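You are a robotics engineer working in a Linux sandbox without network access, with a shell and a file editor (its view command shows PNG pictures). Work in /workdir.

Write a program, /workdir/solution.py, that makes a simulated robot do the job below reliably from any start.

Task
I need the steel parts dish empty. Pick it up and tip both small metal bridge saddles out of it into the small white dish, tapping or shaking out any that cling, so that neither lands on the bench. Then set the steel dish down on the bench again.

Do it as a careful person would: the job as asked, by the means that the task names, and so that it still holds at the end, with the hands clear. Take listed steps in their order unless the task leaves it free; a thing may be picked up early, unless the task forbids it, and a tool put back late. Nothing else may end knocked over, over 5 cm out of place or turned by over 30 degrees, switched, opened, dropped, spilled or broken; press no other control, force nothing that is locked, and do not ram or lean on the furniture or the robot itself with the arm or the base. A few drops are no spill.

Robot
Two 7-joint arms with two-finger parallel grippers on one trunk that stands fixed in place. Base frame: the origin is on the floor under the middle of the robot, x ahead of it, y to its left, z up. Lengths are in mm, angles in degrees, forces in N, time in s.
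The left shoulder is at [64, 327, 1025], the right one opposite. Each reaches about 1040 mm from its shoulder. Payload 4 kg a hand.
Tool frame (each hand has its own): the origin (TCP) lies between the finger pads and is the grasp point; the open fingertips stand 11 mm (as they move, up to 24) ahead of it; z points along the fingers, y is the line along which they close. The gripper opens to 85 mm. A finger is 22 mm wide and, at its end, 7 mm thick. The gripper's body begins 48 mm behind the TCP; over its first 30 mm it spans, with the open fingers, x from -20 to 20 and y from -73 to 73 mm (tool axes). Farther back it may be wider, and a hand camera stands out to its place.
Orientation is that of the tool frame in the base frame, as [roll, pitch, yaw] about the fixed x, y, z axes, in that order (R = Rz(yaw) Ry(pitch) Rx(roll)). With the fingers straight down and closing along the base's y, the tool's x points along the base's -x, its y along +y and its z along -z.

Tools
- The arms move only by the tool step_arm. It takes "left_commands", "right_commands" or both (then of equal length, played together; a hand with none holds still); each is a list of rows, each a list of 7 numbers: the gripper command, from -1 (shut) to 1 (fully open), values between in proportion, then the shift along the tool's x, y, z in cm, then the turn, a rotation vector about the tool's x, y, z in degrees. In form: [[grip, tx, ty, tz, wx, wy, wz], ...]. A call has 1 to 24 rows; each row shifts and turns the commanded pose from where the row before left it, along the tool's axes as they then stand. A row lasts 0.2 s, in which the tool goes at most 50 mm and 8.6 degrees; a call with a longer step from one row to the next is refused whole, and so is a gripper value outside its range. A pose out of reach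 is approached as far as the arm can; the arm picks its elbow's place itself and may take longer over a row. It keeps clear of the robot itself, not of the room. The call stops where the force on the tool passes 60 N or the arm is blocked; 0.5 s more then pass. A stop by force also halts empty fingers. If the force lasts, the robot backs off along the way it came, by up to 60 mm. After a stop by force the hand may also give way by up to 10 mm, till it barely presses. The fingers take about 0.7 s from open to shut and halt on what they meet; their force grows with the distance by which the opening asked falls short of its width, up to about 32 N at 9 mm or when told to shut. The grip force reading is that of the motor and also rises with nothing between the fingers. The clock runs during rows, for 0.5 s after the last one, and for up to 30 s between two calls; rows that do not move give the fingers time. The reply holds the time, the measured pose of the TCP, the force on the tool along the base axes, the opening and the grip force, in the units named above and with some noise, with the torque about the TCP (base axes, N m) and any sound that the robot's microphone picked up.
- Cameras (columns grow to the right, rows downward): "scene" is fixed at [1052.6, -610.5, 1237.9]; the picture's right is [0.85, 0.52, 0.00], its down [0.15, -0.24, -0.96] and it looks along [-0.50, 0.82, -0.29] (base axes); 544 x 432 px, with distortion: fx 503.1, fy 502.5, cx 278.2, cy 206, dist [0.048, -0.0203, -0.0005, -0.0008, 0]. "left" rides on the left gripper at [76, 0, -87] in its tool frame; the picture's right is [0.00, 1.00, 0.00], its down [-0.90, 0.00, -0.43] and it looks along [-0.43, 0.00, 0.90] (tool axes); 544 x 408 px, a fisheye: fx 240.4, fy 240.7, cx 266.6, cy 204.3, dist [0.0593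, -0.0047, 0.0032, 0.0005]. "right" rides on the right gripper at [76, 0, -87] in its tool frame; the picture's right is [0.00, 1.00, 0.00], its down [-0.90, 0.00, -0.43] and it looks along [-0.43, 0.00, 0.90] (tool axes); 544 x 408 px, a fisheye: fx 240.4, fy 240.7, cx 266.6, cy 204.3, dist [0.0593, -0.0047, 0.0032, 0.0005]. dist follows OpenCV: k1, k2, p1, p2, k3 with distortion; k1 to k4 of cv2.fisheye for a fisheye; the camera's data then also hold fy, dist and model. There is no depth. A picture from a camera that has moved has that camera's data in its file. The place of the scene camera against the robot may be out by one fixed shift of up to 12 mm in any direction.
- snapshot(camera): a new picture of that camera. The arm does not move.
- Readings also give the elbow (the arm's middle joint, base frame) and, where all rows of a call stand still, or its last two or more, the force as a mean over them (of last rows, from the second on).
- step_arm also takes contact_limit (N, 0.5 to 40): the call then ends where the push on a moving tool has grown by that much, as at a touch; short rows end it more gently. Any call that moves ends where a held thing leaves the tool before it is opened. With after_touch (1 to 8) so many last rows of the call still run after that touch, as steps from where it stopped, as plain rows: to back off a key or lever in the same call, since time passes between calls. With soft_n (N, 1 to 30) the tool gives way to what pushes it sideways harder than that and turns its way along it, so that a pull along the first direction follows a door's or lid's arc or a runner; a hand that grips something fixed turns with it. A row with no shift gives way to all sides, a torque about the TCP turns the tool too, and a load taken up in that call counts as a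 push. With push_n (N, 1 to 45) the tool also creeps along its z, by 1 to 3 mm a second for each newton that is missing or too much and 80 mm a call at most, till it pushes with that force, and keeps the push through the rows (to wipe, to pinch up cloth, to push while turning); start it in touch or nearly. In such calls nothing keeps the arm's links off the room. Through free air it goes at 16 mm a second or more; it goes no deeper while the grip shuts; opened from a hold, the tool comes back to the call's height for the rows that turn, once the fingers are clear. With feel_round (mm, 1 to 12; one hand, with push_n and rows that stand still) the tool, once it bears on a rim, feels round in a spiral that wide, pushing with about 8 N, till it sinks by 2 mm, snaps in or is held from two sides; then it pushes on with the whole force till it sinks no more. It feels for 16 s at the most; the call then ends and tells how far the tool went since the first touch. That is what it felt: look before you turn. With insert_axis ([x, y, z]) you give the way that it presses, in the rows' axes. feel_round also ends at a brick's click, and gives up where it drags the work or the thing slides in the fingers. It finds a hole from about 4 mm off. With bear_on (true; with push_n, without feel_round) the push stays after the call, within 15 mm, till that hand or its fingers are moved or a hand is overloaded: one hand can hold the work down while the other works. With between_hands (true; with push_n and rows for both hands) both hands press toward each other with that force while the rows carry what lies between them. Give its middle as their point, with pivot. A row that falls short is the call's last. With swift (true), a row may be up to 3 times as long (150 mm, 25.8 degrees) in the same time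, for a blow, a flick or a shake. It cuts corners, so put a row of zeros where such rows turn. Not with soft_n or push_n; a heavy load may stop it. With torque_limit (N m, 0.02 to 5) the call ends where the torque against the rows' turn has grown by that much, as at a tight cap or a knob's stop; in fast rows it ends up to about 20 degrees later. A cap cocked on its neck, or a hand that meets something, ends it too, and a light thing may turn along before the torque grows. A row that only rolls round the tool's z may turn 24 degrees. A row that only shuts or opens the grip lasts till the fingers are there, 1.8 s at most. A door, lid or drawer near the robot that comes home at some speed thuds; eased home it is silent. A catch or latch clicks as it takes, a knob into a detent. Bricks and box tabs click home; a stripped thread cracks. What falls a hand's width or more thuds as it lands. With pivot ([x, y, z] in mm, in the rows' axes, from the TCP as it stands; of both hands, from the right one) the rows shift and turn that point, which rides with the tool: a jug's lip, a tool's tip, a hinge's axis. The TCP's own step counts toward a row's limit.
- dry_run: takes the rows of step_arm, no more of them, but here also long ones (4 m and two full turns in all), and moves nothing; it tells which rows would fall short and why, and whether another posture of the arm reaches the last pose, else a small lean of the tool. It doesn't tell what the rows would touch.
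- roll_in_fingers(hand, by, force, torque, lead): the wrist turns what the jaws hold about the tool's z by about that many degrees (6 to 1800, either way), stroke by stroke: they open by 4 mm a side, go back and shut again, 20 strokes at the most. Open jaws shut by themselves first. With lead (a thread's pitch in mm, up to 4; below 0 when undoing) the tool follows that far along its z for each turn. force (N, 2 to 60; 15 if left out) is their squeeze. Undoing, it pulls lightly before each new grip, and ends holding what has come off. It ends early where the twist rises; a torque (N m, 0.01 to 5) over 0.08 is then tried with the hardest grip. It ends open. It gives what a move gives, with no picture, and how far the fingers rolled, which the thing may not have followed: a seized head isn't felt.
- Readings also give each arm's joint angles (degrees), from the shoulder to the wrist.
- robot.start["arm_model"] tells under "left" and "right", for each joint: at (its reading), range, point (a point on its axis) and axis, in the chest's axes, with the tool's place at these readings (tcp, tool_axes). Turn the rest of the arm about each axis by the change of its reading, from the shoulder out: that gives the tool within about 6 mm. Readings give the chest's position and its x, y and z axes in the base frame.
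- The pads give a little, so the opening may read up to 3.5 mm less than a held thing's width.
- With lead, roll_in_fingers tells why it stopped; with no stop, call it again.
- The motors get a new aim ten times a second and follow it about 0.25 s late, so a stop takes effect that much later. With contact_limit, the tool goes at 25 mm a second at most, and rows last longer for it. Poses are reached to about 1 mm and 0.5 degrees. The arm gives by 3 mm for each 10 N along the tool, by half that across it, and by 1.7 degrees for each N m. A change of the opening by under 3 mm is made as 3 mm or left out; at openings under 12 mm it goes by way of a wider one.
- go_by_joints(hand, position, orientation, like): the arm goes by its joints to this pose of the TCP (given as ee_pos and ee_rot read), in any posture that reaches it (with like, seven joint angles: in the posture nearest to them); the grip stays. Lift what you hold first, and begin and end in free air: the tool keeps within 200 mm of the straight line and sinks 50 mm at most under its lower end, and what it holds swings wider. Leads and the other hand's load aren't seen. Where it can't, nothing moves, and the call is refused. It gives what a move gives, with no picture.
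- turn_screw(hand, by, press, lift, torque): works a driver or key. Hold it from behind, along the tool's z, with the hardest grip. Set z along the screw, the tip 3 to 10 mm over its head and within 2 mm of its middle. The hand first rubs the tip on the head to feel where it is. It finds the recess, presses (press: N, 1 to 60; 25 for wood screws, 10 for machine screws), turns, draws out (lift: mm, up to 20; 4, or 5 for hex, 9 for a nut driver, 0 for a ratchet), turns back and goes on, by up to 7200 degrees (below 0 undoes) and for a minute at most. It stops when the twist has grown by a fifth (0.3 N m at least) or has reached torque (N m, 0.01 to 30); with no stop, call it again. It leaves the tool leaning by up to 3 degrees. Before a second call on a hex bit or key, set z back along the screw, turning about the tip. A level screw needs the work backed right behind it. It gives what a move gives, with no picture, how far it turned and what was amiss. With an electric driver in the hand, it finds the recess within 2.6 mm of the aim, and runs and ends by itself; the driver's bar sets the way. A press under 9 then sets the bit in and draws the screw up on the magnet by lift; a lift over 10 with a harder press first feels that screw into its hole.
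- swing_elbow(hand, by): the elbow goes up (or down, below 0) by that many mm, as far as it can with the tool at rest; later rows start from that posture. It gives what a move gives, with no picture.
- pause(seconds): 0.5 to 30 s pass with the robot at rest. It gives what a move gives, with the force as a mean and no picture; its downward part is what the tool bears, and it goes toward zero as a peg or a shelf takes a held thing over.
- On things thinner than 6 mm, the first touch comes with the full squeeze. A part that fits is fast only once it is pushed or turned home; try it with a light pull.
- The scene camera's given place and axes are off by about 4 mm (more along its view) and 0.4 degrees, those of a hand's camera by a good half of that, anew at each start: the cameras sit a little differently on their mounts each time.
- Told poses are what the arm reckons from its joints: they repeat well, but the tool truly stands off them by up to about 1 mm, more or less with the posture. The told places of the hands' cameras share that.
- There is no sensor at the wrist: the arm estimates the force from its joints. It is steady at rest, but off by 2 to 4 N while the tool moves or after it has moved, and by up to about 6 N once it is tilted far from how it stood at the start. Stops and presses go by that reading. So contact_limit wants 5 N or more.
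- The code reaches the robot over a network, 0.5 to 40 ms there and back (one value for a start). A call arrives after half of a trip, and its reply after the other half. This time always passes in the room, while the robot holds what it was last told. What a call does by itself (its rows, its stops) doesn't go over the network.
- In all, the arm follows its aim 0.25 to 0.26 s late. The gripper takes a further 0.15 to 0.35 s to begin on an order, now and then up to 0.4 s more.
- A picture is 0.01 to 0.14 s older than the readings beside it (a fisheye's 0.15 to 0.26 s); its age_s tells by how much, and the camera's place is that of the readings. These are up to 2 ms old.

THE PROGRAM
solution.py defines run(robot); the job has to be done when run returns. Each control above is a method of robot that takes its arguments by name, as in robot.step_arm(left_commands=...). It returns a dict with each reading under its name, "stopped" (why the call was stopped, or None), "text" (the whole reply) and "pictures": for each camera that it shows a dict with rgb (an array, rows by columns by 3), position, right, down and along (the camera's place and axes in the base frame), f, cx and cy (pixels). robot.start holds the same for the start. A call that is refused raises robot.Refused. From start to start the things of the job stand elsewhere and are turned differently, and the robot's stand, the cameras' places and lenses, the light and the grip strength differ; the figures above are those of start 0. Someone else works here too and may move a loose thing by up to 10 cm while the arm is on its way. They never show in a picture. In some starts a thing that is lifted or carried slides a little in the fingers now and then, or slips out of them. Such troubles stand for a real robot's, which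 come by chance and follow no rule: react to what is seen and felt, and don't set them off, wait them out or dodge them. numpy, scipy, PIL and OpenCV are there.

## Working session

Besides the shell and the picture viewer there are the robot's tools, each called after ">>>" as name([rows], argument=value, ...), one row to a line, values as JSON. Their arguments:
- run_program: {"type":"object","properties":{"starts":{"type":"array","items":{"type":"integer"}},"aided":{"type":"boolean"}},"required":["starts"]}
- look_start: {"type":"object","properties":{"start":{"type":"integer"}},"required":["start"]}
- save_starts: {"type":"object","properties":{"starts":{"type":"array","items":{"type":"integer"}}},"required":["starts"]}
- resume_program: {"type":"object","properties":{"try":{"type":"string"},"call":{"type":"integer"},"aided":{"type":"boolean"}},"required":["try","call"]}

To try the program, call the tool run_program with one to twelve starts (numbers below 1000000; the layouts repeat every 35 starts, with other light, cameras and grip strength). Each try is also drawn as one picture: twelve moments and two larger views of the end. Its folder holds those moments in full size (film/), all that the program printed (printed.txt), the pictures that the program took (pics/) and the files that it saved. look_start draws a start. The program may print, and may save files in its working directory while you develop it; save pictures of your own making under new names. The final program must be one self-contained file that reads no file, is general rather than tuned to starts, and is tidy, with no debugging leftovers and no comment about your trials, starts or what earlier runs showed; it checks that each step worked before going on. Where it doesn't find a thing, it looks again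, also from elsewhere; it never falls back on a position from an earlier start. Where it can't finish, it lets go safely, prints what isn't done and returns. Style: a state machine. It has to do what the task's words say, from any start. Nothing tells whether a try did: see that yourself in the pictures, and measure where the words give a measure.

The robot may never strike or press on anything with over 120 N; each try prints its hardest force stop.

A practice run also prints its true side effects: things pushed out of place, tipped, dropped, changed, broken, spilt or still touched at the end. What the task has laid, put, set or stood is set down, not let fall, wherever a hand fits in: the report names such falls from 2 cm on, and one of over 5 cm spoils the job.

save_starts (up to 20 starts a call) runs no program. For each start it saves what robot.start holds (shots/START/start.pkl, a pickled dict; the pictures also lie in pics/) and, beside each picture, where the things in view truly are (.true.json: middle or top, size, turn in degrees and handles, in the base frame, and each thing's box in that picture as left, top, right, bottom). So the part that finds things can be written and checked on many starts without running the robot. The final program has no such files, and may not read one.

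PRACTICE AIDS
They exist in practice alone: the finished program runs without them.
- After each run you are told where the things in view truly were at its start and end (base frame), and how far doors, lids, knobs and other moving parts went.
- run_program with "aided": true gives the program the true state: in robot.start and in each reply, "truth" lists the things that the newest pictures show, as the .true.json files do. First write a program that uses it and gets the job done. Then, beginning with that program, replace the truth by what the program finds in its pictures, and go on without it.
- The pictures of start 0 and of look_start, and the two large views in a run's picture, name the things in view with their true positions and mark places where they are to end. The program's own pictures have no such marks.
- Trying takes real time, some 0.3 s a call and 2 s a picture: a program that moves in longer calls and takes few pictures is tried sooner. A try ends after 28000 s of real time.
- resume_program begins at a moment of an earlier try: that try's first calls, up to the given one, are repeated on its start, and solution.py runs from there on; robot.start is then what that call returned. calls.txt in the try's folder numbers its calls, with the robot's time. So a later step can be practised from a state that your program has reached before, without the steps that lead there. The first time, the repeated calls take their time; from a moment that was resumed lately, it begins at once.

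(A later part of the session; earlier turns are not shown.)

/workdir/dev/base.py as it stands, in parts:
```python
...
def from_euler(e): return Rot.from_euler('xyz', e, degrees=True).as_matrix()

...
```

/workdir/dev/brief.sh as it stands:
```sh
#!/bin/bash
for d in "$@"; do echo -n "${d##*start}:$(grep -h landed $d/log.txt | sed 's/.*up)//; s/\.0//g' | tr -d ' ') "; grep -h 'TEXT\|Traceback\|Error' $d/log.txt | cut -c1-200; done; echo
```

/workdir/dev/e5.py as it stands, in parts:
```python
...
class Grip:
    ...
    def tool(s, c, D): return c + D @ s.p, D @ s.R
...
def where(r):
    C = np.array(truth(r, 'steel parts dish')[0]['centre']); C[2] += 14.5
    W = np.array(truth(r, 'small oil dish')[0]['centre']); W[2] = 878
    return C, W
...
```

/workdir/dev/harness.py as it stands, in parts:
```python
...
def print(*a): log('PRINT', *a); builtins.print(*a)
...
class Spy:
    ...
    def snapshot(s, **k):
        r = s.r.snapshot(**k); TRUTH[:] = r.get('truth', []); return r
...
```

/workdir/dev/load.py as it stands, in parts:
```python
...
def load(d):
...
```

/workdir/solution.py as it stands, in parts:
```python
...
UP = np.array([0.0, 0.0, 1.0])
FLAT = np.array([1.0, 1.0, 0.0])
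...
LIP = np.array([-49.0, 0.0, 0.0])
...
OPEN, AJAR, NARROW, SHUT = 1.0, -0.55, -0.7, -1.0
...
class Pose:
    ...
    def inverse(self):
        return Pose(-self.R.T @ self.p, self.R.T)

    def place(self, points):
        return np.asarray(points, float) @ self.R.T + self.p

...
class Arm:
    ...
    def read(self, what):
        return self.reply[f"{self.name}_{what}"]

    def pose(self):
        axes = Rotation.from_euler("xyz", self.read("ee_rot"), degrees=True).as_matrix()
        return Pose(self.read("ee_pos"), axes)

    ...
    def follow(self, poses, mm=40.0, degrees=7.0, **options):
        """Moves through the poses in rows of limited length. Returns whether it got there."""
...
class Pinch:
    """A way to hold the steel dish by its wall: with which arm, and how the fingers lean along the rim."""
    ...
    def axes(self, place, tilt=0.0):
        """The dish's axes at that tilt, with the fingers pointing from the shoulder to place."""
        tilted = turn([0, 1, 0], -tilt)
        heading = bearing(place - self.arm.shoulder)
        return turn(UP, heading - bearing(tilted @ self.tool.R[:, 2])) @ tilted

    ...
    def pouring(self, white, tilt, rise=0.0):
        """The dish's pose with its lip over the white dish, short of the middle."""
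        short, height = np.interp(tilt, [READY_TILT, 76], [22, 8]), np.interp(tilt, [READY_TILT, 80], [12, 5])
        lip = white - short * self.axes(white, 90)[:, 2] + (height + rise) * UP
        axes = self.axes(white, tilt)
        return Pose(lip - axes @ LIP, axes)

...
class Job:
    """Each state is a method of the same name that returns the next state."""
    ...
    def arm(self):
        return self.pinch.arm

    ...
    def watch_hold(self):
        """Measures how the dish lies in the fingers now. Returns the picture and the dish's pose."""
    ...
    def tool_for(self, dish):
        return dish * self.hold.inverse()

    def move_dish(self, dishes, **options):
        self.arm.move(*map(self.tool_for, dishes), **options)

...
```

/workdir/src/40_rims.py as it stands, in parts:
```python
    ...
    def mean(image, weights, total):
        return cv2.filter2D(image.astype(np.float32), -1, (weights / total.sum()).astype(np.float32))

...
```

View /tmp/m.png

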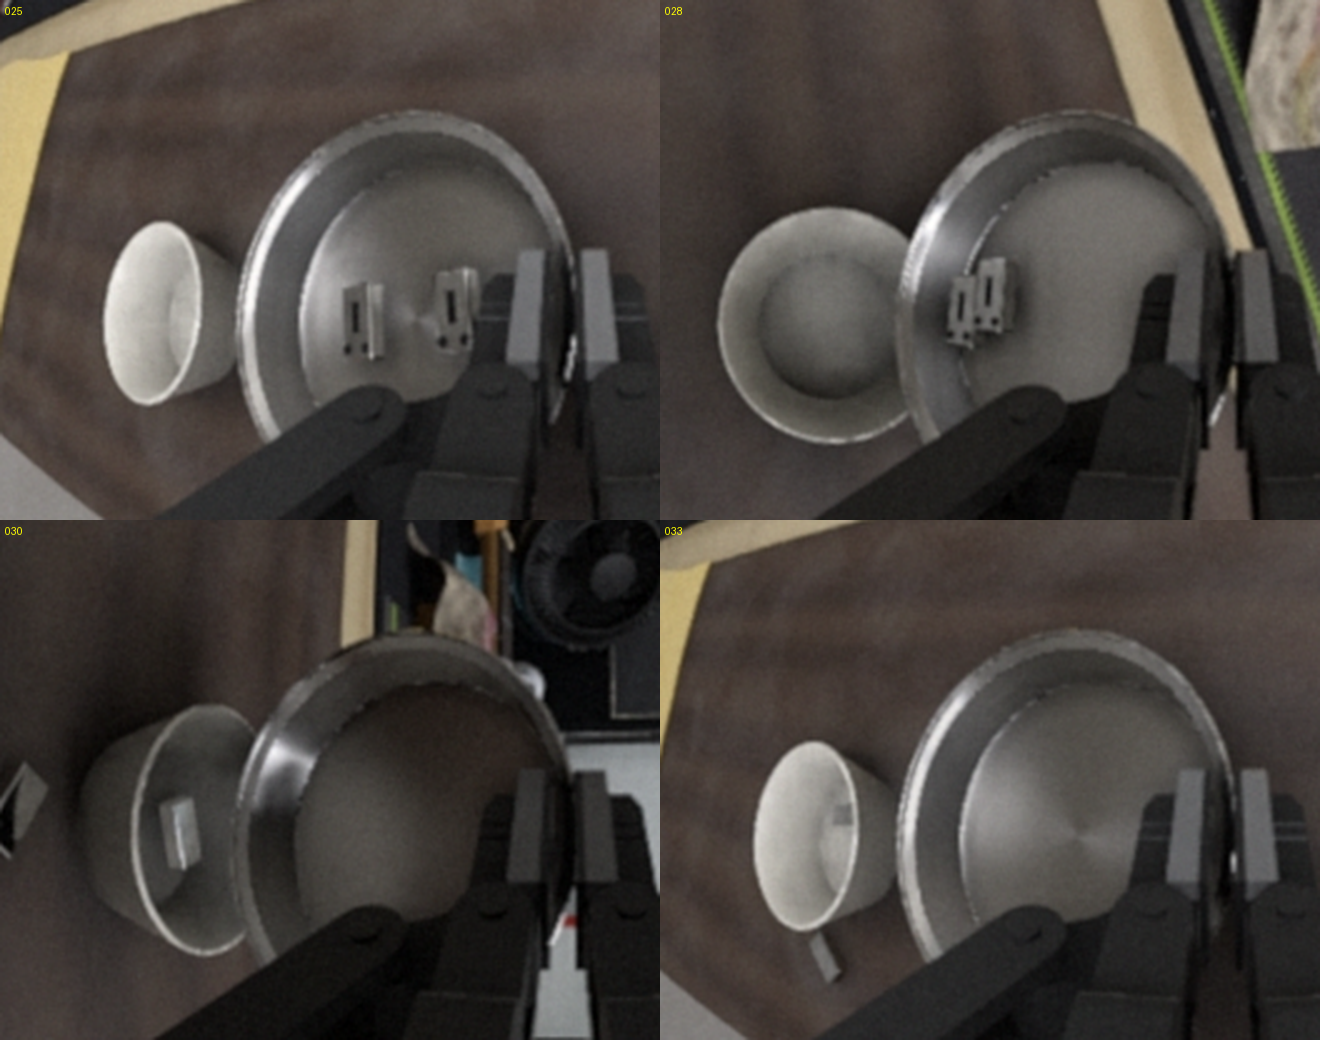

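View /workdir/runs/023_start2044/film.png

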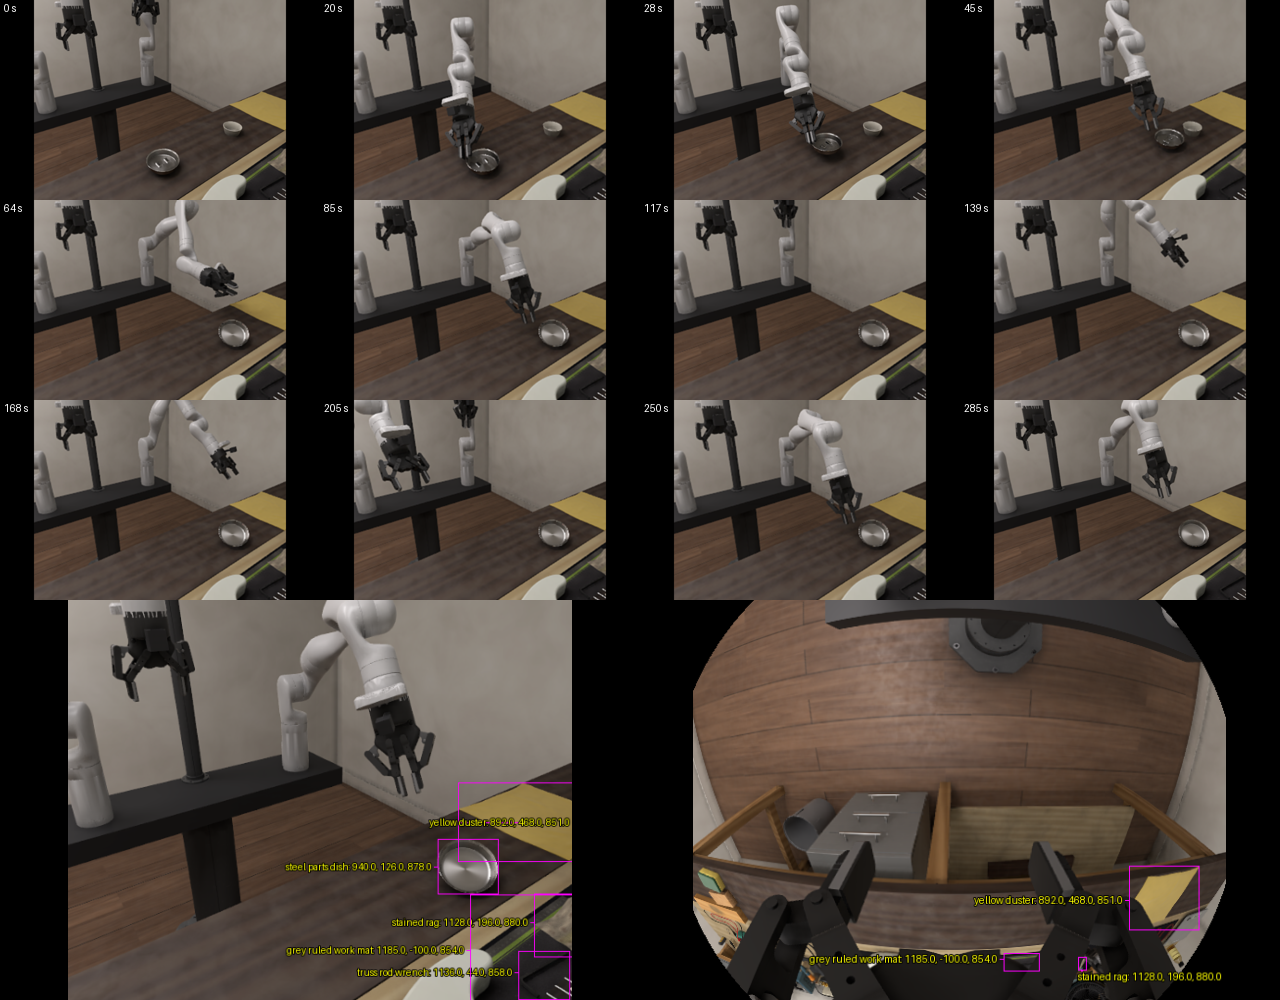

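```bash
cd /workdir && sed -n 40,100p runs/023_start2044/calls.txt | tr '\n' ';'; echo; python3 -c "import mujoco" ; python3 -c "import pybullet"; python3 -c "import numba"; which gcc g++ cc; nproc; cat dev/kin.py | head -50; dev/brief.sh runs/01[0-8]* 2>/dev/null | cut -c1-3000
```

```text
40 47.0 s step_arm;41 48.5 s step_arm;42 50.7 s step_arm;43 51.6 s step_arm;44 53.1 s step_arm;45 53.1 s snapshot;46 54.7 s step_arm;47 54.7 s snapshot;48 57.5 s step_arm;49 57.5 s snapshot;50 60.6 s step_arm;51 62.1 s step_arm;52 63.6 s step_arm;53 67.2 s step_arm;54 67.2 s snapshot;55 68.4 s step_arm;56 68.4 s snapshot;57 70.0 s step_arm;58 70.0 s snapshot;59 71.2 s step_arm;60 71.3 s snapshot;61 72.4 s step_arm;62 72.5 s snapshot;63 74.2 s step_arm;64 74.3 s snapshot;65 75.8 s step_arm;66 75.9 s snapshot;67 77.0 s step_arm;68 77.1 s snapshot;69 78.8 s step_arm;70 78.8 s snapshot;71 85.1 s step_arm;72 85.1 s snapshot;73 86.7 s step_arm;74 88.2 s step_arm;75 95.4 s go_by_joints;76 103.9 s go_by_joints;77 105.0 s step_arm;78 105.1 s snapshot;79 106.8 s step_arm;80 106.8 s snapshot;81 108.5 s step_arm;82 116.7 s go_by_joints;83 125.3 s go_by_joints;84 126.4 s step_arm;85 126.4 s snapshot;86 128.2 s step_arm;87 128.2 s snapshot;88 130.6 s step_arm;89 130.6 s snapshot;90 131.8 s step_arm;91 131.9 s snapshot;92 134.5 s step_arm;93 134.5 s snapshot;94 135.7 s step_arm;95 135.8 s snapshot;96 137.1 s step_arm;97 137.1 s snapshot;98 139.0 s step_arm;99 139.1 s snapshot;100 140.9 s step_arm;
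2
from scipy.optimize import least_squares
class Kin:
    def __init__(s, start, h):
        m = start['arm_model'][h]; o = np.array(start['chest position'], float)
        s.at = np.array(m['at']); s.rng = np.array(m['range']); s.pt = np.array(m['point']) + o
        s.ax = np.array([unit(a) for a in m['axis']]); s.tcp = np.array(m['tcp']) + o
        s.R0 = Rot.from_matrix(np.array(m['tool_axes']).T).as_matrix(); s.h = h
    def fk(s, q):
        R = np.eye(3); t = np.zeros(3); P = []; A = []
        turns = Rot.from_rotvec(s.ax * np.radians(q - s.at)[:, None]).as_matrix()
        for p, a, Q in zip(s.pt, s.ax, turns):
            P.append(R @ p + t); A.append(R @ a)
            t = t + R @ (p - Q @ p); R = R @ Q
        return R @ s.tcp + t, R @ s.R0, np.array(P), np.array(A)
    def step(s, q, p, R, n=4):
        for _ in range(n):
            x, X, P, A = s.fk(q)
            J = np.vstack([np.cross(A, x - P).T / 1000, A.T * 0.3])
            e = np.r_[(p - x) / 1000, 0.3 * Rot.from_matrix(R @ X.T).as_rotvec()]
            q = q + np.degrees(J.T @ np.linalg.solve(J @ J.T + 1e-5 * np.eye(6), e))
        return q
    def swivel(s, q):
        x, X, P, A = s.fk(q); d = unit(P[5] - P[1]); l = unit(np.cross(UP, d)); u = np.cross(d, l); e = P[3] - P[1]
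        return math.degrees(math.atan2(e @ l, e @ u))
    def ik(s, p, R, swivel, flip):
        best = None
        def res(q):
            x, X, P, A = s.fk(q)
            return np.r_[x - p, 300 * Rot.from_matrix(R @ X.T).as_rotvec(), s.swivel(q) - swivel]
        a = math.degrees(math.atan2(*(p - s.pt[1])[1::-1])) * s.ax[0][2]
        for j5 in (-90, 90):
            for j7 in (-90, 90):
                r = least_squares(res, [a, 45, 0, 70, j5, 30 * flip, j7], max_nfev=40)
                q = (r.x + 180) % 360 - 180
                if r.cost < 1 and q[5] * flip > 0 and q[1] > 0 and q[3] > 0 and abs(q[2]) < 100: return qTraceback (most recent call last):
  File "<string>", line 1, in <module>
    import pybullet
ModuleNotFoundError: No module named 'pybullet'
Traceback (most recent call last):
  File "<string>", line 1, in <module>
    import numba
ModuleNotFoundError: No module named 'numba'
which: no gcc in (/usr/local/sbin:/usr/local/bin:/usr/sbin:/usr/bin:/sbin:/bin)
which: no g++ in (/usr/local/sbin:/usr/local/bin:/usr/sbin:/usr/bin:/sbin:/bin)
which: no cc in (/usr/local/sbin:/usr/local/bin:/usr/sbin:/usr/bin:/sbin:/bin)
```

```bash
cd /workdir && python3 -c "import mujoco; print(mujoco.__version__)"; for d in runs/01[0-8]*; do [ -f $d/log.txt ] || continue; a=$(grep -A12 '^TILT' $d/log.txt | grep 'TRUE err' | head -1 | sed 's/.*saddles//; s/\.0//g' | tr -d ' '); b=$(grep -h landed $d/log.txt | sed 's/.*up)//; s/\.0//g' | tr -d ' '); p=$(grep pinch $d/log.txt | head -2 | tail -1 | awk '{print substr($2,1,1) $3 "/" $4}'); [ -n "$b" ] && echo "${d##*start} $p $a $b"; done | tail -42; grep -h -A12 '^{\|"name": "bridge' shots/0/pics/000_scene.true.json 2>/dev/null | head -5; python3 - <<'E'
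import json,glob
f=glob.glob('/workdir/shots/0/pics/*scene*.true.json')[0]
j=json.load(open(f))
for t in (j if isinstance(j,list) else j.get('things',j)):
    if any(k in str(t.get('name')) for k in ('saddle','dish')): print(t)
E
```

```text
3.10.0
96 l1/50 [[-28,10,3],[-31,-12,2]] [[9,8,-7],[-1,-8,-7]]
97 r1/40 [[-24,5,2],[-35,3,2]] [[15,6,-7],[1,-2,-7]]
98 r1/45 [[-24,3,2],[-34,-1,2]] [[-8,-3,-7],[5,-2,-7]]
99 r1/40 [[-25,3,2],[-35,-0,1]] [[15,8,-7],[-12,-1,-7]]
102 r1/40 [[-25,7,1],[-34,-1,1]] [[6,-17,-5],[9,-4,-2]]
96 l1/50 [[-28,8,1],[-32,-9,3]] [[10,-53,-11],[1,-79,-11]]
98 r1/45 [[-24,5,2],[-33,0,1]] [[-7,-7,-5],[3,-0,-7]]
101 r1/40 [[-26,12,2],[-33,-2,0]] [[3,-9,-7],[-6,-17,-4]]
102 r1/40 [[-32,-14,3]] [[7,-9,-7],[-225,-55,-9]]
98 r1/45 [[-23,19,1],[-34,5,2]] [[-12,4,-7],[11,1,-7]]
100 l1/45 [[-28,11,2],[-32,-12,2]] [[10,-6,-7],[-4,-9,-7]]
101 r1/40 [[-24,10,2],[-34,-1,3]] [[1,-0,-7],[14,-1,-5]]
96 l1/50 [[-29,6,2],[-30,-13,2]] [[4,-12,-7],[11,5,-7]]
98 r1/45 [[-24,5,3],[-34,-0,2]] [[5,-15,-7],[-5,6,-7]]
99 r1/40 [[-24,2,1],[-34,-0,2]] [[-8,1,-5],[-0,-15,-5]]
102 r1/40 [[-24,5,3],[-34,2,2]] [[-10,-11,-5],[-135,-18,-9]]
95 r1/40 [[-25,5,2],[-34,-1,2]] [[-12,-4,-7],[8,-1,-7]]
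97 r1/40 [[-24,4,2],[-34,1,1]] [[4,1,-7],[7,-4,-1]]
210 l1/40 [[-29,7,2],[-34,-10,2]] [[-11,-3,-7],[7,7,-7]]
211 r1/45 [[-24,3,2],[-34,1,1]] [[-11,5,-7],[8,-6,-7]]
212 r1/40 [[-24,6,1],[-35,-1,1]] [[-11,6,-7],[14,1,-7]]
213 r1/40 [[-24,4,2],[-34,-2,2]] [[6,7,-7],[1,4,-1]]
214 l1/40 [[-23,2,1],[-33,0,1]] [[9,9,-5],[-2,-8,-7]]
215 r1/40 [[-26,6,2],[-35,-0,2]] [[-13,6,-7],[2,1,-7]]
216 r1/40 [[-24,1,3],[-34,2,3]] [[13,6,-7],[-9,1,-5]]
217 l1/45 [[-27,13,3],[-33,-9,4]] [[-2,15,-7],[-6,-5,-7]]
218 l1/50 [[-29,2,1],[-29,-18,1]] [[-9,8,-5],[11,4,-5]]
219 l1/45 [[-30,7,3],[-31,-15,3]] [[-8,12,-5],[-6,-5,-7]]
220 r1/40 [[-26,7,2],[-35,-2,2]] [[14,1,-7],[-9,-9,-7]]
221 r1/40 [[-24,5,2],[-34,2,2]] [[11,1,-5],[-9,-1,-7]]
222 l1/50 [[-34,6,2],[-29,-16,2]] [[-4,-5,-1],[-7,-11,-7]]
223 l1/40 [[-28,10,3],[-33,-8,3]] [[13,7,-7],[11,4,1]]
224 l1/55 [[-28,6,3],[-30,-13,3]] [[-13,6,-5],[1,-10,-7]]
225 l1/55 [[-29,6,3],[-30,-14,3]] [[-7,7,-5],[8,-10,-7]]
226 l1/40 [[-28,9,4],[-31,-12,4]] [[-10,-3,-7],[4,-13,-5]]
227 l1/40 [[-28,6,3],[-32,-11,3]] [[-12,1,-7],[11,6,-7]]
228 r1/40 [[-23,4,2],[-34,1,3]] [[-8,-13,-4],[3,-2,-7]]
229 l1/40 [[-28,10,3],[-34,-7,3]] [[-13,4,-7],[-1,-14,-7]]
230 r1/40 [[-24,3,2],[-34,3,1]] [[-6,-12,-7],[8,2,-7]]
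231 r1/40 [[-23,10,2],[-33,5,2]] [[-9,-8,-7],[6,-9,-4]]
232 r1/45 [[-23,4,3],[-34,0,3]] [[-4,-3,-7],[14,2,-7]]
233 r1/40 [[-24,3,2],[-34,1,2]] [[15,-3,-7],[-7,8,-7]]
{"time_s": 0.0, "things": [{"name": "steel parts dish", "centre": [900.0, -50.0, 865.0], "size": [100.0, 98.0, 30.0], "yaw": -90.0, "tilt": 0, "foot_top_z": [850.0, 880.0], "box": [370, 326, 454, 382]}, {"name": "small oil dish", "centre": [882.0, 318.0, 864.0], "size": [68.0, 66.0, 29.0], "yaw": -107.0, "tilt": 0, "foot_top_z": [850.0, 879.0], "box": [443, 245, 482, 271]}, {"name": "bridge saddle", "centre": [900.0, -65.0, 867.0], "size": [10.0, 20.0, 6.0], "yaw": -90.0, "tilt": 0, "foot_top_z": [864.0, 870.0], "box": [397, 357, 416, 369]}, {"name": "bridge saddle", "centre": [900.0, -35.0, 867.0], "size": [10.0, 20.0, 6.0], "yaw": -90.0, "tilt": 0, "foot_top_z": [864.0, 870.0], "box": [405, 345, 423, 356]}]}
{'name': 'steel parts dish', 'centre': [900.0, -50.0, 865.0], 'size': [100.0, 98.0, 30.0], 'yaw': -90.0, 'tilt': 0, 'foot_top_z': [850.0, 880.0], 'box': [370, 326, 454, 382]}
{'name': 'small oil dish', 'centre': [882.0, 318.0, 864.0], 'size': [68.0, 66.0, 29.0], 'yaw': -107.0, 'tilt': 0, 'foot_top_z': [850.0, 879.0], 'box': [443, 245, 482, 271]}
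{'name': 'bridge saddle', 'centre': [900.0, -65.0, 867.0], 'size': [10.0, 20.0, 6.0], 'yaw': -90.0, 'tilt': 0, 'foot_top_z': [864.0, 870.0], 'box': [397, 357, 416, 369]}
{'name': 'bridge saddle', 'centre': [900.0, -35.0, 867.0], 'size': [10.0, 20.0, 6.0], 'yaw': -90.0, 'tilt': 0, 'foot_top_z': [864.0, 870.0], 'box': [405, 345, 423, 356]}
```

```bash
cd /workdir && cat > dev/x_common.py <<'E'

# ---- experiments from a resumed moment
import time, pickle
def resumed(robot, hand, side, lean):
    r = robot.pause(seconds=0.5)
    class R:
        def __init__(s): s.start = dict(r); s.start['arm_model'] = {h: {'point': [None, [64, y, 0]]} for h, y in (('left', 327), ('right', -327))}; s.start.setdefault('chest position', [0, 0, 1025])
        def __getattr__(s, n): return getattr(robot, n)
    j = Job(R()); arm = j.arms[hand == 'right']; arm.resting = False; arm.grip = SHUT
    j.pinch = Pinch(arm, side, lean); j.hold = j.first_hold = j.pinch.tool.inverse(); j.first_width = arm.read('width')
    return j
def truth(robot, cam):
    r = robot.snapshot(camera=cam)
    return {n: [np.array(t['centre']) for t in r['truth'] if t['name'] == n] for n in ('small oil dish', 'steel parts dish', 'bridge saddle')}, r
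E
cat > dev/x1.py <<'E'
def run(robot):
    print(sorted(robot.start.keys()))
    j = resumed(robot, 'right', 1, 40)
    pic, dish = j.watch_hold(); T, r = truth(robot, 'right')
    j.white = T['small oil dish'][0] * FLAT + 878 * UP
    A = j.pinch.axes(j.white, 90)
    def rel(x): v = (x - j.white) @ A; return [round(v[2]), round(v[1]), round(v[0])]
    print('tilt', round(dish.tilt()), 'lip', rel(dish.place(LIP)))
    j.move_dish([j.pinch.pouring(j.white, t) for t in (66, 72, 77, 81)])
    for tilt in range(84, 112, 2):
        j.arm.follow([j.tool_for(j.pinch.pouring(j.white, tilt))])
        T, r = truth(robot, 'right'); d = j.arm.pose() * j.hold
        print(tilt, [rel(x) for x in T['bridge saddle']], [(t['tilt']) for t in r['truth'] if 'saddle' in t['name']], 'lip', rel(d.place(LIP)))
        if all(x[2] < 872 for x in T['bridge saddle']): break
E
cat src/*.py dev/x_common.py dev/x1.py > solution.py
```

```text
(no output)
```

>>> resume_program(try="023_start2052", call=23, aided=true)

```text
start 2052: the program ran to its end; ended at 35 s after 8 calls; force stops 0; side effects: parts dish tipped; parts dish is still touched; picture: runs/024_start2052/film.png
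truly, at the start (base frame, mm): steel parts dish middle [850.0, -100.0, 865.0], turned -90.0 degrees; small oil dish middle [816.0, 154.0, 864.0], turned 107.0 degrees; bridge saddle middle [850.0, -115.0, 867.0], turned -90.0 degrees; bridge saddle middle [850.0, -85.0, 867.0], turned -90.0 degrees
truly, at the end (base frame, mm): steel parts dish middle [846.0, 150.0, 928.0], turned 36.0 degrees; small oil dish middle [816.0, 154.0, 864.0], turned 107.0 degrees; bridge saddle middle [800.0, 162.0, 859.0], turned 19.0 degrees; bridge saddle middle [812.0, 149.0, 857.0], turned -70.0 degrees; stained rag middle [1078.0, 246.0, 880.0], its own corners [[1061.0, 337.0, 854.0], [1027.0, 166.0, 855.0], [1100.0, 157.0, 857.0], [1128.0, 306.0, 853.0]], 71% lying open; truss rod wrench middle [1086.0, 94.0, 858.0], turned -90.0 degrees; maple offcut middle [1088.0, 254.0, 880.0], turned -100.0 degrees; neck rest middle [1150.0, 202.0, 877.0], turned -90.0 degrees; grey ruled work mat middle [1135.0, -50.0, 854.0], turned -90.0 degrees; low e tuning key middle [1092.0, 412.0, 884.0], turned to 0.0 degrees (shut 0.0, open 360.0); yellow duster middle [842.0, 518.0, 851.0], its own corners [[708.0, 655.0, 851.0], [704.0, 395.0, 851.0], [967.0, 387.0, 851.0], [971.0, 648.0, 851.0]], 100% lying open; black bench mat middle [1183.0, 284.0, 851.0], turned -90.0 degrees; a string tuning key middle [1096.0, 448.0, 884.0], turned to 0.0 degrees (shut 0.0, open 360.0); white plug adapter middle [1241.0, 235.0, 907.0], turned 115.0 degrees; cordless rotary tool middle [1246.0, 158.0, 881.0], turned 106.0 degrees; d string tuning key middle [1099.0, 484.0, 884.0], turned to 0.0 degrees (shut 0.0, open 360.0)
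truly, parts that move: felt polishing wheel turns from 0 (shut) to 360 (open) degrees: -0 at the start, -0 to -0 on the way, -0 at the end; low e tuning key turns from 0 (shut) to 360 (open) degrees: 0 at the start, 0 to 0 on the way, 0 at the end; a string tuning key turns from 0 (shut) to 360 (open) degrees: 0 at the start, 0 to 0 on the way, 0 at the end; d string tuning key turns from 0 (shut) to 360 (open) degrees: 0 at the start, 0 to 0 on the way, 0 at the end
['arm_model', 'chest axes', 'chest position', 'left_ee_pos', 'left_ee_rot', 'left_elbow', 'left_finger_force', 'left_joint angles', 'left_width', 'left_wrist_force', 'left_wrist_torque', 'pictures', 'right_ee_pos', 'right_ee_rot', 'right_elbow', 'right_finger_force', 'right_joint angles', 'right_width', 'right_wrist_force', 'right_wrist_torque', 'stopped', 'taken', 'text', 'time_s', 'truth']
tilt 62 lip [-16, -1, 16]
84 [[8, 7, -13], [-19, 2, 16]] [138, 132] lip [-9, 1, 5]
86 [[17, 5, -19], [3, -6, -21]] [90, 0] lip [-9, 0, 5]
```

```bash
cd /workdir && cat > dev/x1.py <<'E'
def run(robot):
    j = resumed(robot, 'right', 1, 40)
    pic, dish = j.watch_hold(); T, r = truth(robot, 'right')
    j.white = T['small oil dish'][0] * FLAT + 878 * UP
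    A = j.pinch.axes(j.white, 90)
    def rel(x): v = (x - j.white) @ A; return (round(v[2]), round(v[1]), round(v[0]))
    def show():
        T, r = truth(robot, 'right')
        s = [(rel(np.array(t['centre'])), int(t['tilt'])) for t in r['truth'] if 'saddle' in t['name']]
        return s, r, [t['tilt'] for t in r['truth'] if 'steel parts' in t['name']]
    j.move_dish([j.pinch.pouring(j.white, t) for t in (66, 72, 76)])
    for tilt in (76, 78, 80, 81, 82, 83, 84, 85):
        j.arm.follow([j.tool_for(j.pinch.pouring(j.white, tilt))])
        s, r, tt = show(); print('TILT', tilt, tt, str(s).replace(' ', ''))
        if tilt == 76: first = s
        if np.abs(np.array([x[0] for x in s]) - [x[0] for x in first])[:, 0].max() > 2 + (tilt - 76) * 0.25:
            for k in range(26):
                time.sleep(0.012); s2, r, tt = show()
                if s2 != s: print(k, str(s2).replace(' ', ''))
                s = s2
            break
    print(robot.pause(seconds=0.5)['time_s'], j.arm.reply['time_s'])
E
cat src/*.py dev/x_common.py dev/x1.py > solution.py
```

```text
(no output)
```

>>> resume_program(try="023_start2052", call=23, aided=true)

```text
start 2052: the program ran to its end; ended at 44 s after 47 calls; force stops 0; side effects: parts dish tipped; parts dish is still touched; picture: runs/025_start2052/film.png
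truly, at the start (base frame, mm): steel parts dish middle [850.0, -100.0, 865.0], turned -90.0 degrees; small oil dish middle [816.0, 154.0, 864.0], turned 107.0 degrees; bridge saddle middle [850.0, -115.0, 867.0], turned -90.0 degrees; bridge saddle middle [850.0, -85.0, 867.0], turned -90.0 degrees
truly, at the end (base frame, mm): steel parts dish middle [846.0, 151.0, 928.0], turned 33.0 degrees; small oil dish middle [816.0, 154.0, 864.0], turned 107.0 degrees; bridge saddle middle [815.0, 158.0, 857.0], turned 139.0 degrees; bridge saddle middle [835.0, 154.0, 893.0], turned 177.0 degrees; stained rag middle [1078.0, 246.0, 880.0], its own corners [[1061.0, 337.0, 854.0], [1027.0, 166.0, 855.0], [1100.0, 157.0, 857.0], [1128.0, 306.0, 853.0]], 71% lying open; truss rod wrench middle [1086.0, 94.0, 858.0], turned -90.0 degrees; maple offcut middle [1088.0, 254.0, 880.0], turned -100.0 degrees; neck rest middle [1150.0, 202.0, 877.0], turned -90.0 degrees; grey ruled work mat middle [1135.0, -50.0, 854.0], turned -90.0 degrees; low e tuning key middle [1092.0, 412.0, 884.0], turned to 0.0 degrees (shut 0.0, open 360.0); yellow duster middle [842.0, 518.0, 851.0], its own corners [[708.0, 655.0, 851.0], [704.0, 395.0, 851.0], [967.0, 387.0, 851.0], [971.0, 648.0, 851.0]], 100% lying open; black bench mat middle [1183.0, 284.0, 851.0], turned -90.0 degrees; a string tuning key middle [1096.0, 448.0, 884.0], turned to 0.0 degrees (shut 0.0, open 360.0); white plug adapter middle [1241.0, 235.0, 907.0], turned 115.0 degrees; cordless rotary tool middle [1246.0, 158.0, 881.0], turned 106.0 degrees; d string tuning key middle [1099.0, 484.0, 884.0], turned to 0.0 degrees (shut 0.0, open 360.0)
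truly, parts that move: felt polishing wheel turns from 0 (shut) to 360 (open) degrees: -0 at the start, -0 to -0 on the way, -0 at the end; low e tuning key turns from 0 (shut) to 360 (open) degrees: 0 at the start, 0 to 0 on the way, 0 at the end; a string tuning key turns from 0 (shut) to 360 (open) degrees: 0 at the start, 0 to 0 on the way, 0 at the end; d string tuning key turns from 0 (shut) to 360 (open) degrees: 0 at the start, 0 to 0 on the way, 0 at the end
TILT 76 [74] [((-28,6,26),74),((-26,1,17),74)]
TILT 78 [76] [((-27,5,26),76),((-25,2,16),76)]
TILT 80 [78] [((-27,5,26),78),((-25,2,17),78)]
TILT 81 [79] [((-27,6,25),79),((-25,2,15),79)]
TILT 82 [80] [((-26,6,26),80),((-25,2,16),80)]
TILT 83 [81] [((-25,6,27),81),((-24,2,17),81)]
TILT 84 [82] [((-25,6,27),82),((-24,2,17),82)]
TILT 85 [83] [((10,6,-16),171),((-19,4,15),106)]
0 [((14,7,-2),46),((-19,4,15),106)]
1 [((14,7,-2),64),((-19,4,15),106)]
2 [((8,3,-12),109),((-19,4,15),106)]
3 [((8,4,-9),115),((-19,4,15),106)]
4 [((10,7,-12),128),((-19,3,15),106)]
5 [((10,8,-15),142),((-19,3,15),106)]
6 [((6,6,-20),171),((-19,3,15),106)]
7 [((4,6,-18),149),((-19,3,15),106)]
8 [((2,5,-20),173),((-19,3,15),106)]
9 [((2,4,-19),176),((-19,3,15),106)]
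10 [((2,4,-20),178),((-19,3,15),106)]
11 [((2,4,-21),180),((-19,3,15),106)]
44.3 42.2
```

```bash
cd /workdir && cat src/*.py > solution.py && python3 - <<'E'
from PIL import Image
import glob
a=Image.open('runs/023_start2052/film/05_31s.png') if glob.glob('runs/023_start2052/film/05_31s.png') else None
print(sorted(glob.glob('runs/023_start2052/film/*'))[:12], a and a.size)
b=Image.open(sorted(glob.glob('runs/022_start2040/film/07*'))[0]); print(b.size)
W=Image.new('RGB',(1500,600))
s=a.size[0]/252
W.paste(a.crop((int(5*s),int(115*s),int(80*s),int(185*s))).resize((643,600),Image.LANCZOS),(0,0))
s=b.size[0]/252
W.paste(b.crop((int(125*s),int(95*s),int(190*s),int(155*s))).resize((650,600),Image.LANCZOS),(700,0))
W.save('/tmp/m.png')
E
```

```text
['runs/023_start2052/film/00_0s.png', 'runs/023_start2052/film/01_8s.png', 'runs/023_start2052/film/02_14s.png', 'runs/023_start2052/film/03_19s.png', 'runs/023_start2052/film/04_24s.png', 'runs/023_start2052/film/05_31s.png', 'runs/023_start2052/film/06_31s.png', 'runs/023_start2052/film/07_38s.png', 'runs/023_start2052/film/08_44s.png', 'runs/023_start2052/film/09_50s.png', 'runs/023_start2052/film/10_55s.png', 'runs/023_start2052/film/11_55s.png'] (640, 400)
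(640, 400)
```

View /tmp/m.png

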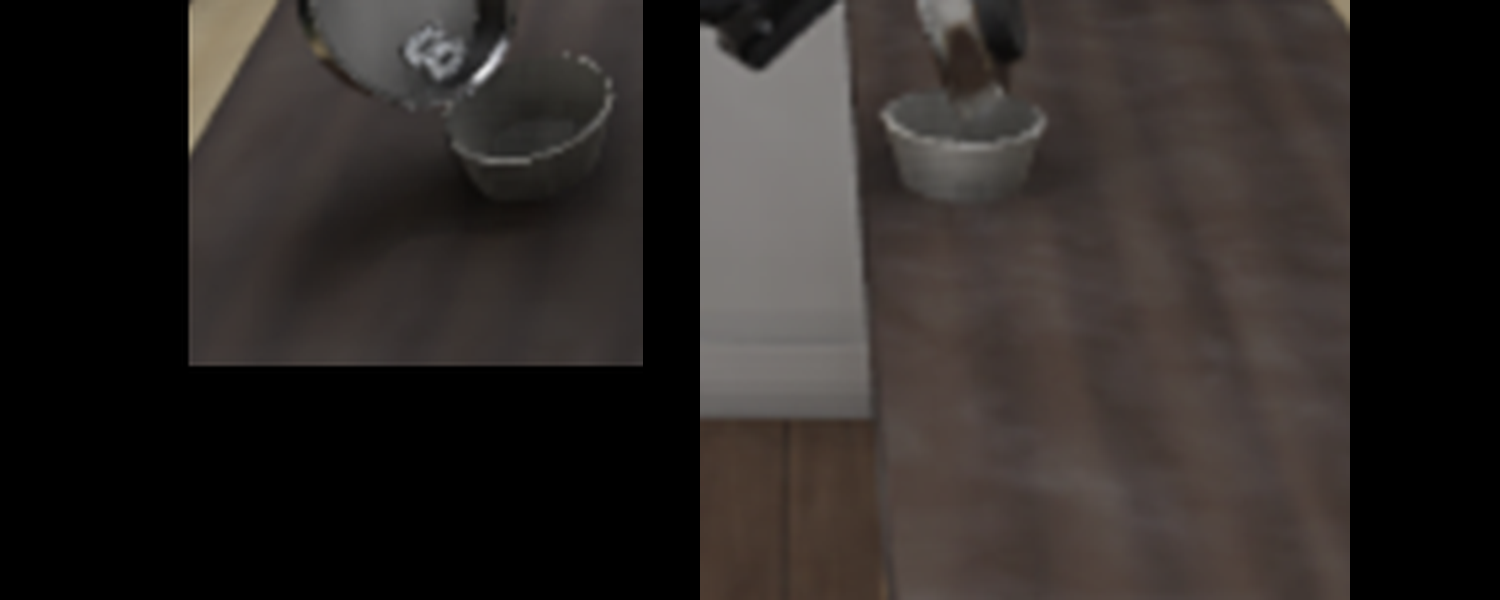

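```bash
cd /workdir && cat > dev/toy.py <<'E'
"""Own rough model of the pour (dimensions measured from pictures)."""
import mujoco, numpy as np, math
from scipy.spatial.transform import Rotation as Rot
def ring(p0, p1, t, n, cls):
    (r0, z0), (r1, z1) = p0, p1           # inner surface line; thickness outward
    L = math.hypot(r1 - r0, z1 - z0); a = math.atan2(r1 - r0, z1 - z0)
    rc, zc = (r0 + r1) / 2 + t / 2 * math.cos(a), (z0 + z1) / 2 - t / 2 * math.sin(a)
    w = (max(r0, r1) + t * 0.5) * math.tan(math.pi / n); s = ''
    for k in range(n):
        ph = 2 * math.pi * k / n
        q = (Rot.from_euler('z', ph) * Rot.from_euler('y', a)).as_quat()
        s += f'<geom class="{cls}" type="box" size="{t/2e3} {w/1e3} {L/2e3}" pos="{rc*math.cos(ph)/1e3} {rc*math.sin(ph)/1e3} {zc/1e3}" quat="{q[3]} {q[0]} {q[1]} {q[2]}"/>'
    return s
def model(mu=0.3, zeta=0.15, tc=0.004, dt=0.0005, n=20):
    k = 1 / tc**2 * 4; b = 2 * zeta * math.sqrt(k)
    xml = f'''<mujoco><option timestep="{dt}" cone="elliptic" impratio="3"/>
    <default><geom friction="{mu} 0.002 0.0001" solref="{-k} {-b}" solimp="0.95 0.95 0.001"/>
    <default class="s"><geom mass="0.001"/></default><default class="w"><geom mass="0.0015"/></default></default>
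    <worldbody><geom type="plane" size="1 1 .1" pos="0 0 -0.028" friction="0.6 0.002 0.0001" solref="0.005 0.6" priority="1"/>
    <body name="steel" pos="0 0 0.3"><freejoint/>
      <geom class="s" type="cylinder" size="0.042 0.0025" pos="0 0 -0.0185" mass="0.02"/>
      <geom class="s" type="cylinder" size="0.030 0.0045" pos="0 0 -0.025" mass="0.05"/>
      {ring((41, -17), (47.5, 0), 2.5, n, 's')}</body>
    <body name="white"><freejoint/><geom class="w" type="cylinder" size="0.025 0.002" pos="0 0 -0.026" mass="0.02"/>
      {ring((23, -25), (31.5, 0), 2.5, n, 'w')}</body>
    <body pos="0.2 0 0"><freejoint/><geom type="box" size="0.005 0.010 0.003" mass="0.006"/></body>
    <body pos="0.3 0 0"><freejoint/><geom type="box" size="0.005 0.010 0.003" mass="0.006"/></body>
    </worldbody></mujoco>'''
    return mujoco.MjModel.from_xml_string(xml)
LIP = np.array([-49., 0, 0])
def path(rows, dt, lagless=False):
    """rows: (duration, tilt, short, height). Pour direction is -x. Returns per-step origin (m) and tilt."""
    rows = np.array(rows, float); t = np.cumsum(rows[:, 0]); T = np.arange(0, t[-1], dt)
    from scipy.ndimage import gaussian_filter1d as G
    v = [G(np.interp(T, t, rows[:, k]), 0.06 / dt, mode='nearest') for k in (1, 2, 3)]
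    th = np.radians(v[0]); lip = np.stack([v[1], 0 * T, v[2]], 1)
    return (lip + 49 * np.stack([np.cos(th), 0 * T, np.sin(th)], 1)) / 1e3, th
def run(m, rows, rng, phi, drop=None, trace=False, err=(1.5, 1.5, 1.0), settle=1.0):
    d = mujoco.MjData(m); dt = m.opt.timestep
    P, th = path(rows, dt); P = P + rng.normal(0, 1, 3) * err / 1e3
    yaw = Rot.from_euler('z', rng.uniform(0, 6.3))
    Q = (Rot.from_rotvec(np.outer(-th, [0, 1, 0])) * yaw); R0 = Rot.from_rotvec([0, -th[0], 0])
    quat = Q.as_quat()[:, [3, 0, 1, 2]]; V = np.gradient(P, dt, axis=0)
    W = np.outer(-np.gradient(th, dt), yaw.inv().apply([0, 1, 0]))
    qq, vv = np.hstack([P, quat]), np.hstack([V, W])
    d.qpos[10:14] = Rot.from_euler('z', rng.uniform(0, 6.3)).as_quat()[[3, 0, 1, 2]]
    for i, s in enumerate((1, -1)):
        Z = Rot.from_euler('z', math.radians(phi + rng.normal(0, 2)))
        d.qpos[14 + 7 * i:17 + 7 * i] = P[0] + R0.apply(Z.apply([15 * s + rng.normal(0, .5), rng.normal(0, .5), -12.95])) / 1e3
        d.qpos[17 + 7 * i:21 + 7 * i] = (R0 * Z).as_quat()[[3, 0, 1, 2]]
    mass, inert = m.body_mass[1], m.body_inertia[1].copy()
    m.dof_armature[:6] = 100
    out = []; N = len(P) if drop is None else int(drop / dt)
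    for k in range(0, N, 4):
        d.qpos[:7] = qq[k]; d.qvel[:6] = vv[k]; mujoco.mj_step(m, d, 4)
        if trace: out.append(np.r_[math.degrees(th[k]), d.qpos[14:17] * 1e3, d.qpos[21:24] * 1e3, d.qpos[7:10] * 1e3])
    if drop is None:
        for k in range(int(0.5 / dt / 4)):
            d.qpos[:7] = qq[-1]; d.qvel[:6] = 0; mujoco.mj_step(m, d, 4)
    else:
        m.dof_armature[:6] = 0; mujoco.mj_step(m, d, int(settle / dt))
    return d, np.array(out)
def pour_rows(short, height, tilts=(66, 72, 77, 81, 85, 89, 93, 97, 103, 110), ready=60):
    f = lambda t: (t, np.interp(t, *short), np.interp(t, *height))
    return [(0, 0, 70, 17), (0.4, 0, 70, 17), (1.8, *f(ready)), (0.5, *f(ready))] + [(0.2, *f(t)) for t in tilts] + [(0.2, *f(tilts[-1]))]
NOW = pour_rows(([60, 76], [22, 8]), ([60, 80], [12, 5]))
def inside(d):
    w = d.qpos[7:10]
    return [np.hypot(*(d.qpos[k:k + 2] - w[:2])) < 0.03 and d.qpos[k + 2] < 0.002 for k in (14, 21)]
if __name__ == '__main__':
    import time
    for mu in (0.25, 0.4, 0.6):
      for zeta in (0.1, 0.2):
        m = model(mu, zeta); rng = np.random.default_rng(0); t0 = time.time(); res = []; peaks = []; leave = []
        for i in range(14):
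            d, tr = run(m, NOW, rng, 15, trace=True); res.append(all(inside(d)))
            for c in (1, 4):
                z = tr[:, c + 2]; k = np.argmax((z < -12) & (tr[:, 0] > 55))
                peaks.append(z[k + 8:].max() if k else np.nan); leave.append(tr[k, 0])
        k60 = int(2.6 / .002); R = Rot.from_rotvec([0, -math.radians(60), 0])
        print(mu, zeta, 'ok', np.mean(res), 'peak', np.nanpercentile(peaks, [25, 50, 75, 100]).round(), 'leave', np.percentile(leave, [10, 50, 90]).round(), 'at60', tr[k60, 1:7].round(), round((time.time() - t0) / 14, 2), 's')
E
python3 dev/toy.py
```

```text
0.25 0.1 ok 1.0 peak [-9. -8. -5. 11.] leave [81. 87. 89.] at60 [44. 12. 22. 39. -3. 17.] 0.56 s
0.25 0.2 ok 1.0 peak [-12.  -9.  -6.   5.] leave [76. 85. 89.] at60 [45.  6. 25. 40.  0. 17.] 0.54 s
0.4 0.1 ok 1.0 peak [-9. -6. -3.  5.] leave [80. 87. 96.] at60 [44. 11. 22. 39. -4. 17.] 0.5 s
0.4 0.2 ok 1.0 peak [-13. -12.  -8.   0.] leave [80. 82. 96.] at60 [46.  3. 26. 41. -1. 17.] 0.44 s
0.6 0.1 ok 1.0 peak [-11.  -9.  -3.   6.] leave [ 81.  95. 106.] at60 [43.  1. 20. 36. -4. 17.] 0.45 s
0.6 0.2 ok 1.0 peak [-12.  -7.  -5.  -3.] leave [ 80.  98. 105.] at60 [45.  4. 25. 41. -3. 17.] 0.42 s
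```

```bash
cd /workdir && cat > dev/toy2.py <<'E'
import sys; sys.path.insert(0, 'dev')
from toy import *
from multiprocessing import Pool
import pickle, functools
DT = 0.001
@functools.lru_cache(None)
def M(mu, zeta): return model(mu, zeta, tc=0.006, dt=DT, n=16)
@functools.lru_cache(None)
def pool(mu, phi):
    m = M(mu, 0.15); rng = np.random.default_rng(1); out = []
    while len(out) < 25:
        d, _ = run(m, [(0, 0, 70, 17), (0.2, 0, 70, 17), (1.8, 60, 22, 12), (0.1, 60, 22, 12)], rng, phi + rng.uniform(-8, 8), err=(0, 0, 0))
        if min(d.qpos[16], d.qpos[23]) > 0.01: out.append(d.qpos.copy())
    return out
def pour(m, q0, P, th, rng, err, drop=None):
    d = mujoco.MjData(m); d.qpos[:] = q0
    P = P + rng.normal(0, 1, 3) * err / 1e3; shift = P[0] - q0[:3]
    d.qpos[14:17] += shift; d.qpos[21:24] += shift
    d.qpos[10:14] = Rot.from_euler('z', rng.uniform(0, 6.3)).as_quat()[[3, 0, 1, 2]]
    yaw = Rot.from_rotvec([0, th[0], 0]) * Rot.from_quat(q0[[4, 5, 6, 3]])
    quat = (Rot.from_rotvec(np.outer(-th[::5], [0, 1, 0])) * yaw).as_quat()[:, [3, 0, 1, 2]]
    qq = np.hstack([P[::5], quat]); vv = np.hstack([np.gradient(P, DT, axis=0)[::5], np.outer(-np.gradient(th, DT)[::5], yaw.inv().apply([0, 1, 0]))])
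    m.dof_armature[:6] = 100; calm = 0; peak = [-99, -99]; down = [False, False]
    for k in range(len(qq) + 120 if drop is None else int(drop / DT / 5)):
        i = min(k, len(qq) - 1); d.qpos[:7] = qq[i]; d.qvel[:6] = vv[i]; mujoco.mj_step(m, d, 5)
        for s in (0, 1):
            z = d.qpos[16 + 7 * s]; down[s] |= z < -0.012
            if down[s]: peak[s] = max(peak[s], z * 1e3)
        if drop is None and all(down):
            calm += 1
            if calm > 70: break
    if drop is not None: m.dof_armature[:6] = 0; mujoco.mj_step(m, d, 1200)
    return d, max(peak)
def rows_for(short, height, tilts=(66, 72, 77, 81, 85, 89, 93, 97, 103, 110), dur=0.2):
    f = lambda t: (t, np.interp(t, *short), np.interp(t, *height))
    return [(0, *f(60)), (0.15, *f(60))] + [(dur, *f(t)) for t in tilts] + [(0.2, *f(tilts[-1]))]
def job(a):
    name, rows, phi, n = a; P, th = path(rows, DT); rng = np.random.default_rng(5); bad = 0; peaks = []; stay = 0; where = []
    for i in range(n):
        mu = (0.25, 0.4, 0.55)[i % 3]; m = M(mu, (0.04, 0.08)[i // 3 % 2]); q = pool(mu, phi)
        d, pk = pour(m, q[rng.integers(len(q))], P, th, rng, (1.5, 1.5, 1.0)); peaks.append(pk)
        for k, ok in zip((14, 21), inside(d)):
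            if not ok:
                if d.qpos[k + 2] > 0.002 and np.hypot(*d.qpos[k:k + 2]) < 0.03: stay += 1
                else: bad += 1; where.append(math.degrees(math.atan2(abs(d.qpos[k + 1]), -d.qpos[k])))
    return f'{name:28s} phi {phi} out {100*bad/n:5.1f}% (far/side/near {np.histogram(where, [0,50,130,181])[0]}) stay {stay} peak50/90/98 {np.percentile(peaks, [50, 90, 98]).round()}'
def go(jobs):
    with Pool(2) as p:
        for r in p.imap(job, jobs): print(r, flush=True)
if __name__ == '__main__':
    go([(f'short {s} h {h}', rows_for(([60, 76], [22, s]), ([60, 80], [12, h])), phi, 240) for phi in (15, 60) for s, h in ((8, 5), (0, 5), (16, 5), (-8, 5), (8, 0), (0, 0), (8, -4))])
E
time python3 dev/toy2.py
```

```text
short 8 h 5                  phi 15 out  12.1% (far/side/near [11 18  0]) stay 6 peak50/90/98 [ 2. 11. 19.]
short 0 h 5                  phi 15 out   9.2% (far/side/near [13  8  1]) stay 1 peak50/90/98 [ 1. 10. 21.]
short 16 h 5                 phi 15 out  10.0% (far/side/near [10 13  1]) stay 4 peak50/90/98 [ 3. 11. 23.]
short -8 h 5                 phi 15 out   5.8% (far/side/near [6 7 1]) stay 0 peak50/90/98 [-2.  6. 12.]
short 8 h 0                  phi 15 out   6.2% (far/side/near [7 8 0]) stay 1 peak50/90/98 [-1.  7. 12.]
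short 0 h 0                  phi 15 out   4.2% (far/side/near [4 6 0]) stay 1 peak50/90/98 [-0.  7. 12.]
short 8 h -4                 phi 15 out   5.0% (far/side/near [5 7 0]) stay 2 peak50/90/98 [-3.  7. 16.]
short 8 h 5                  phi 60 out   8.8% (far/side/near [12  9  0]) stay 5 peak50/90/98 [ 2. 10. 14.]
short 0 h 5                  phi 60 out  12.1% (far/side/near [16 10  3]) stay 0 peak50/90/98 [ 1.  9. 15.]
short 16 h 5                 phi 60 out   9.2% (far/side/near [11 11  0]) stay 2 peak50/90/98 [ 2. 10. 21.]
short -8 h 5                 phi 60 out   7.9% (far/side/near [8 5 6]) stay 0 peak50/90/98 [-3.  5. 14.]
short 8 h 0                  phi 60 out   8.3% (far/side/near [13  6  1]) stay 4 peak50/90/98 [-2.  8. 16.]
short 0 h 0                  phi 60 out   2.9% (far/side/near [4 3 0]) stay 1 peak50/90/98 [-3.  5. 12.]
short 8 h -4                 phi 60 out   1.7% (far/side/near [3 1 0]) stay 1 peak50/90/98 [-4.  5. 11.]
real	2m34.249s
user	4m47.730s
sys	0m0.181s
```

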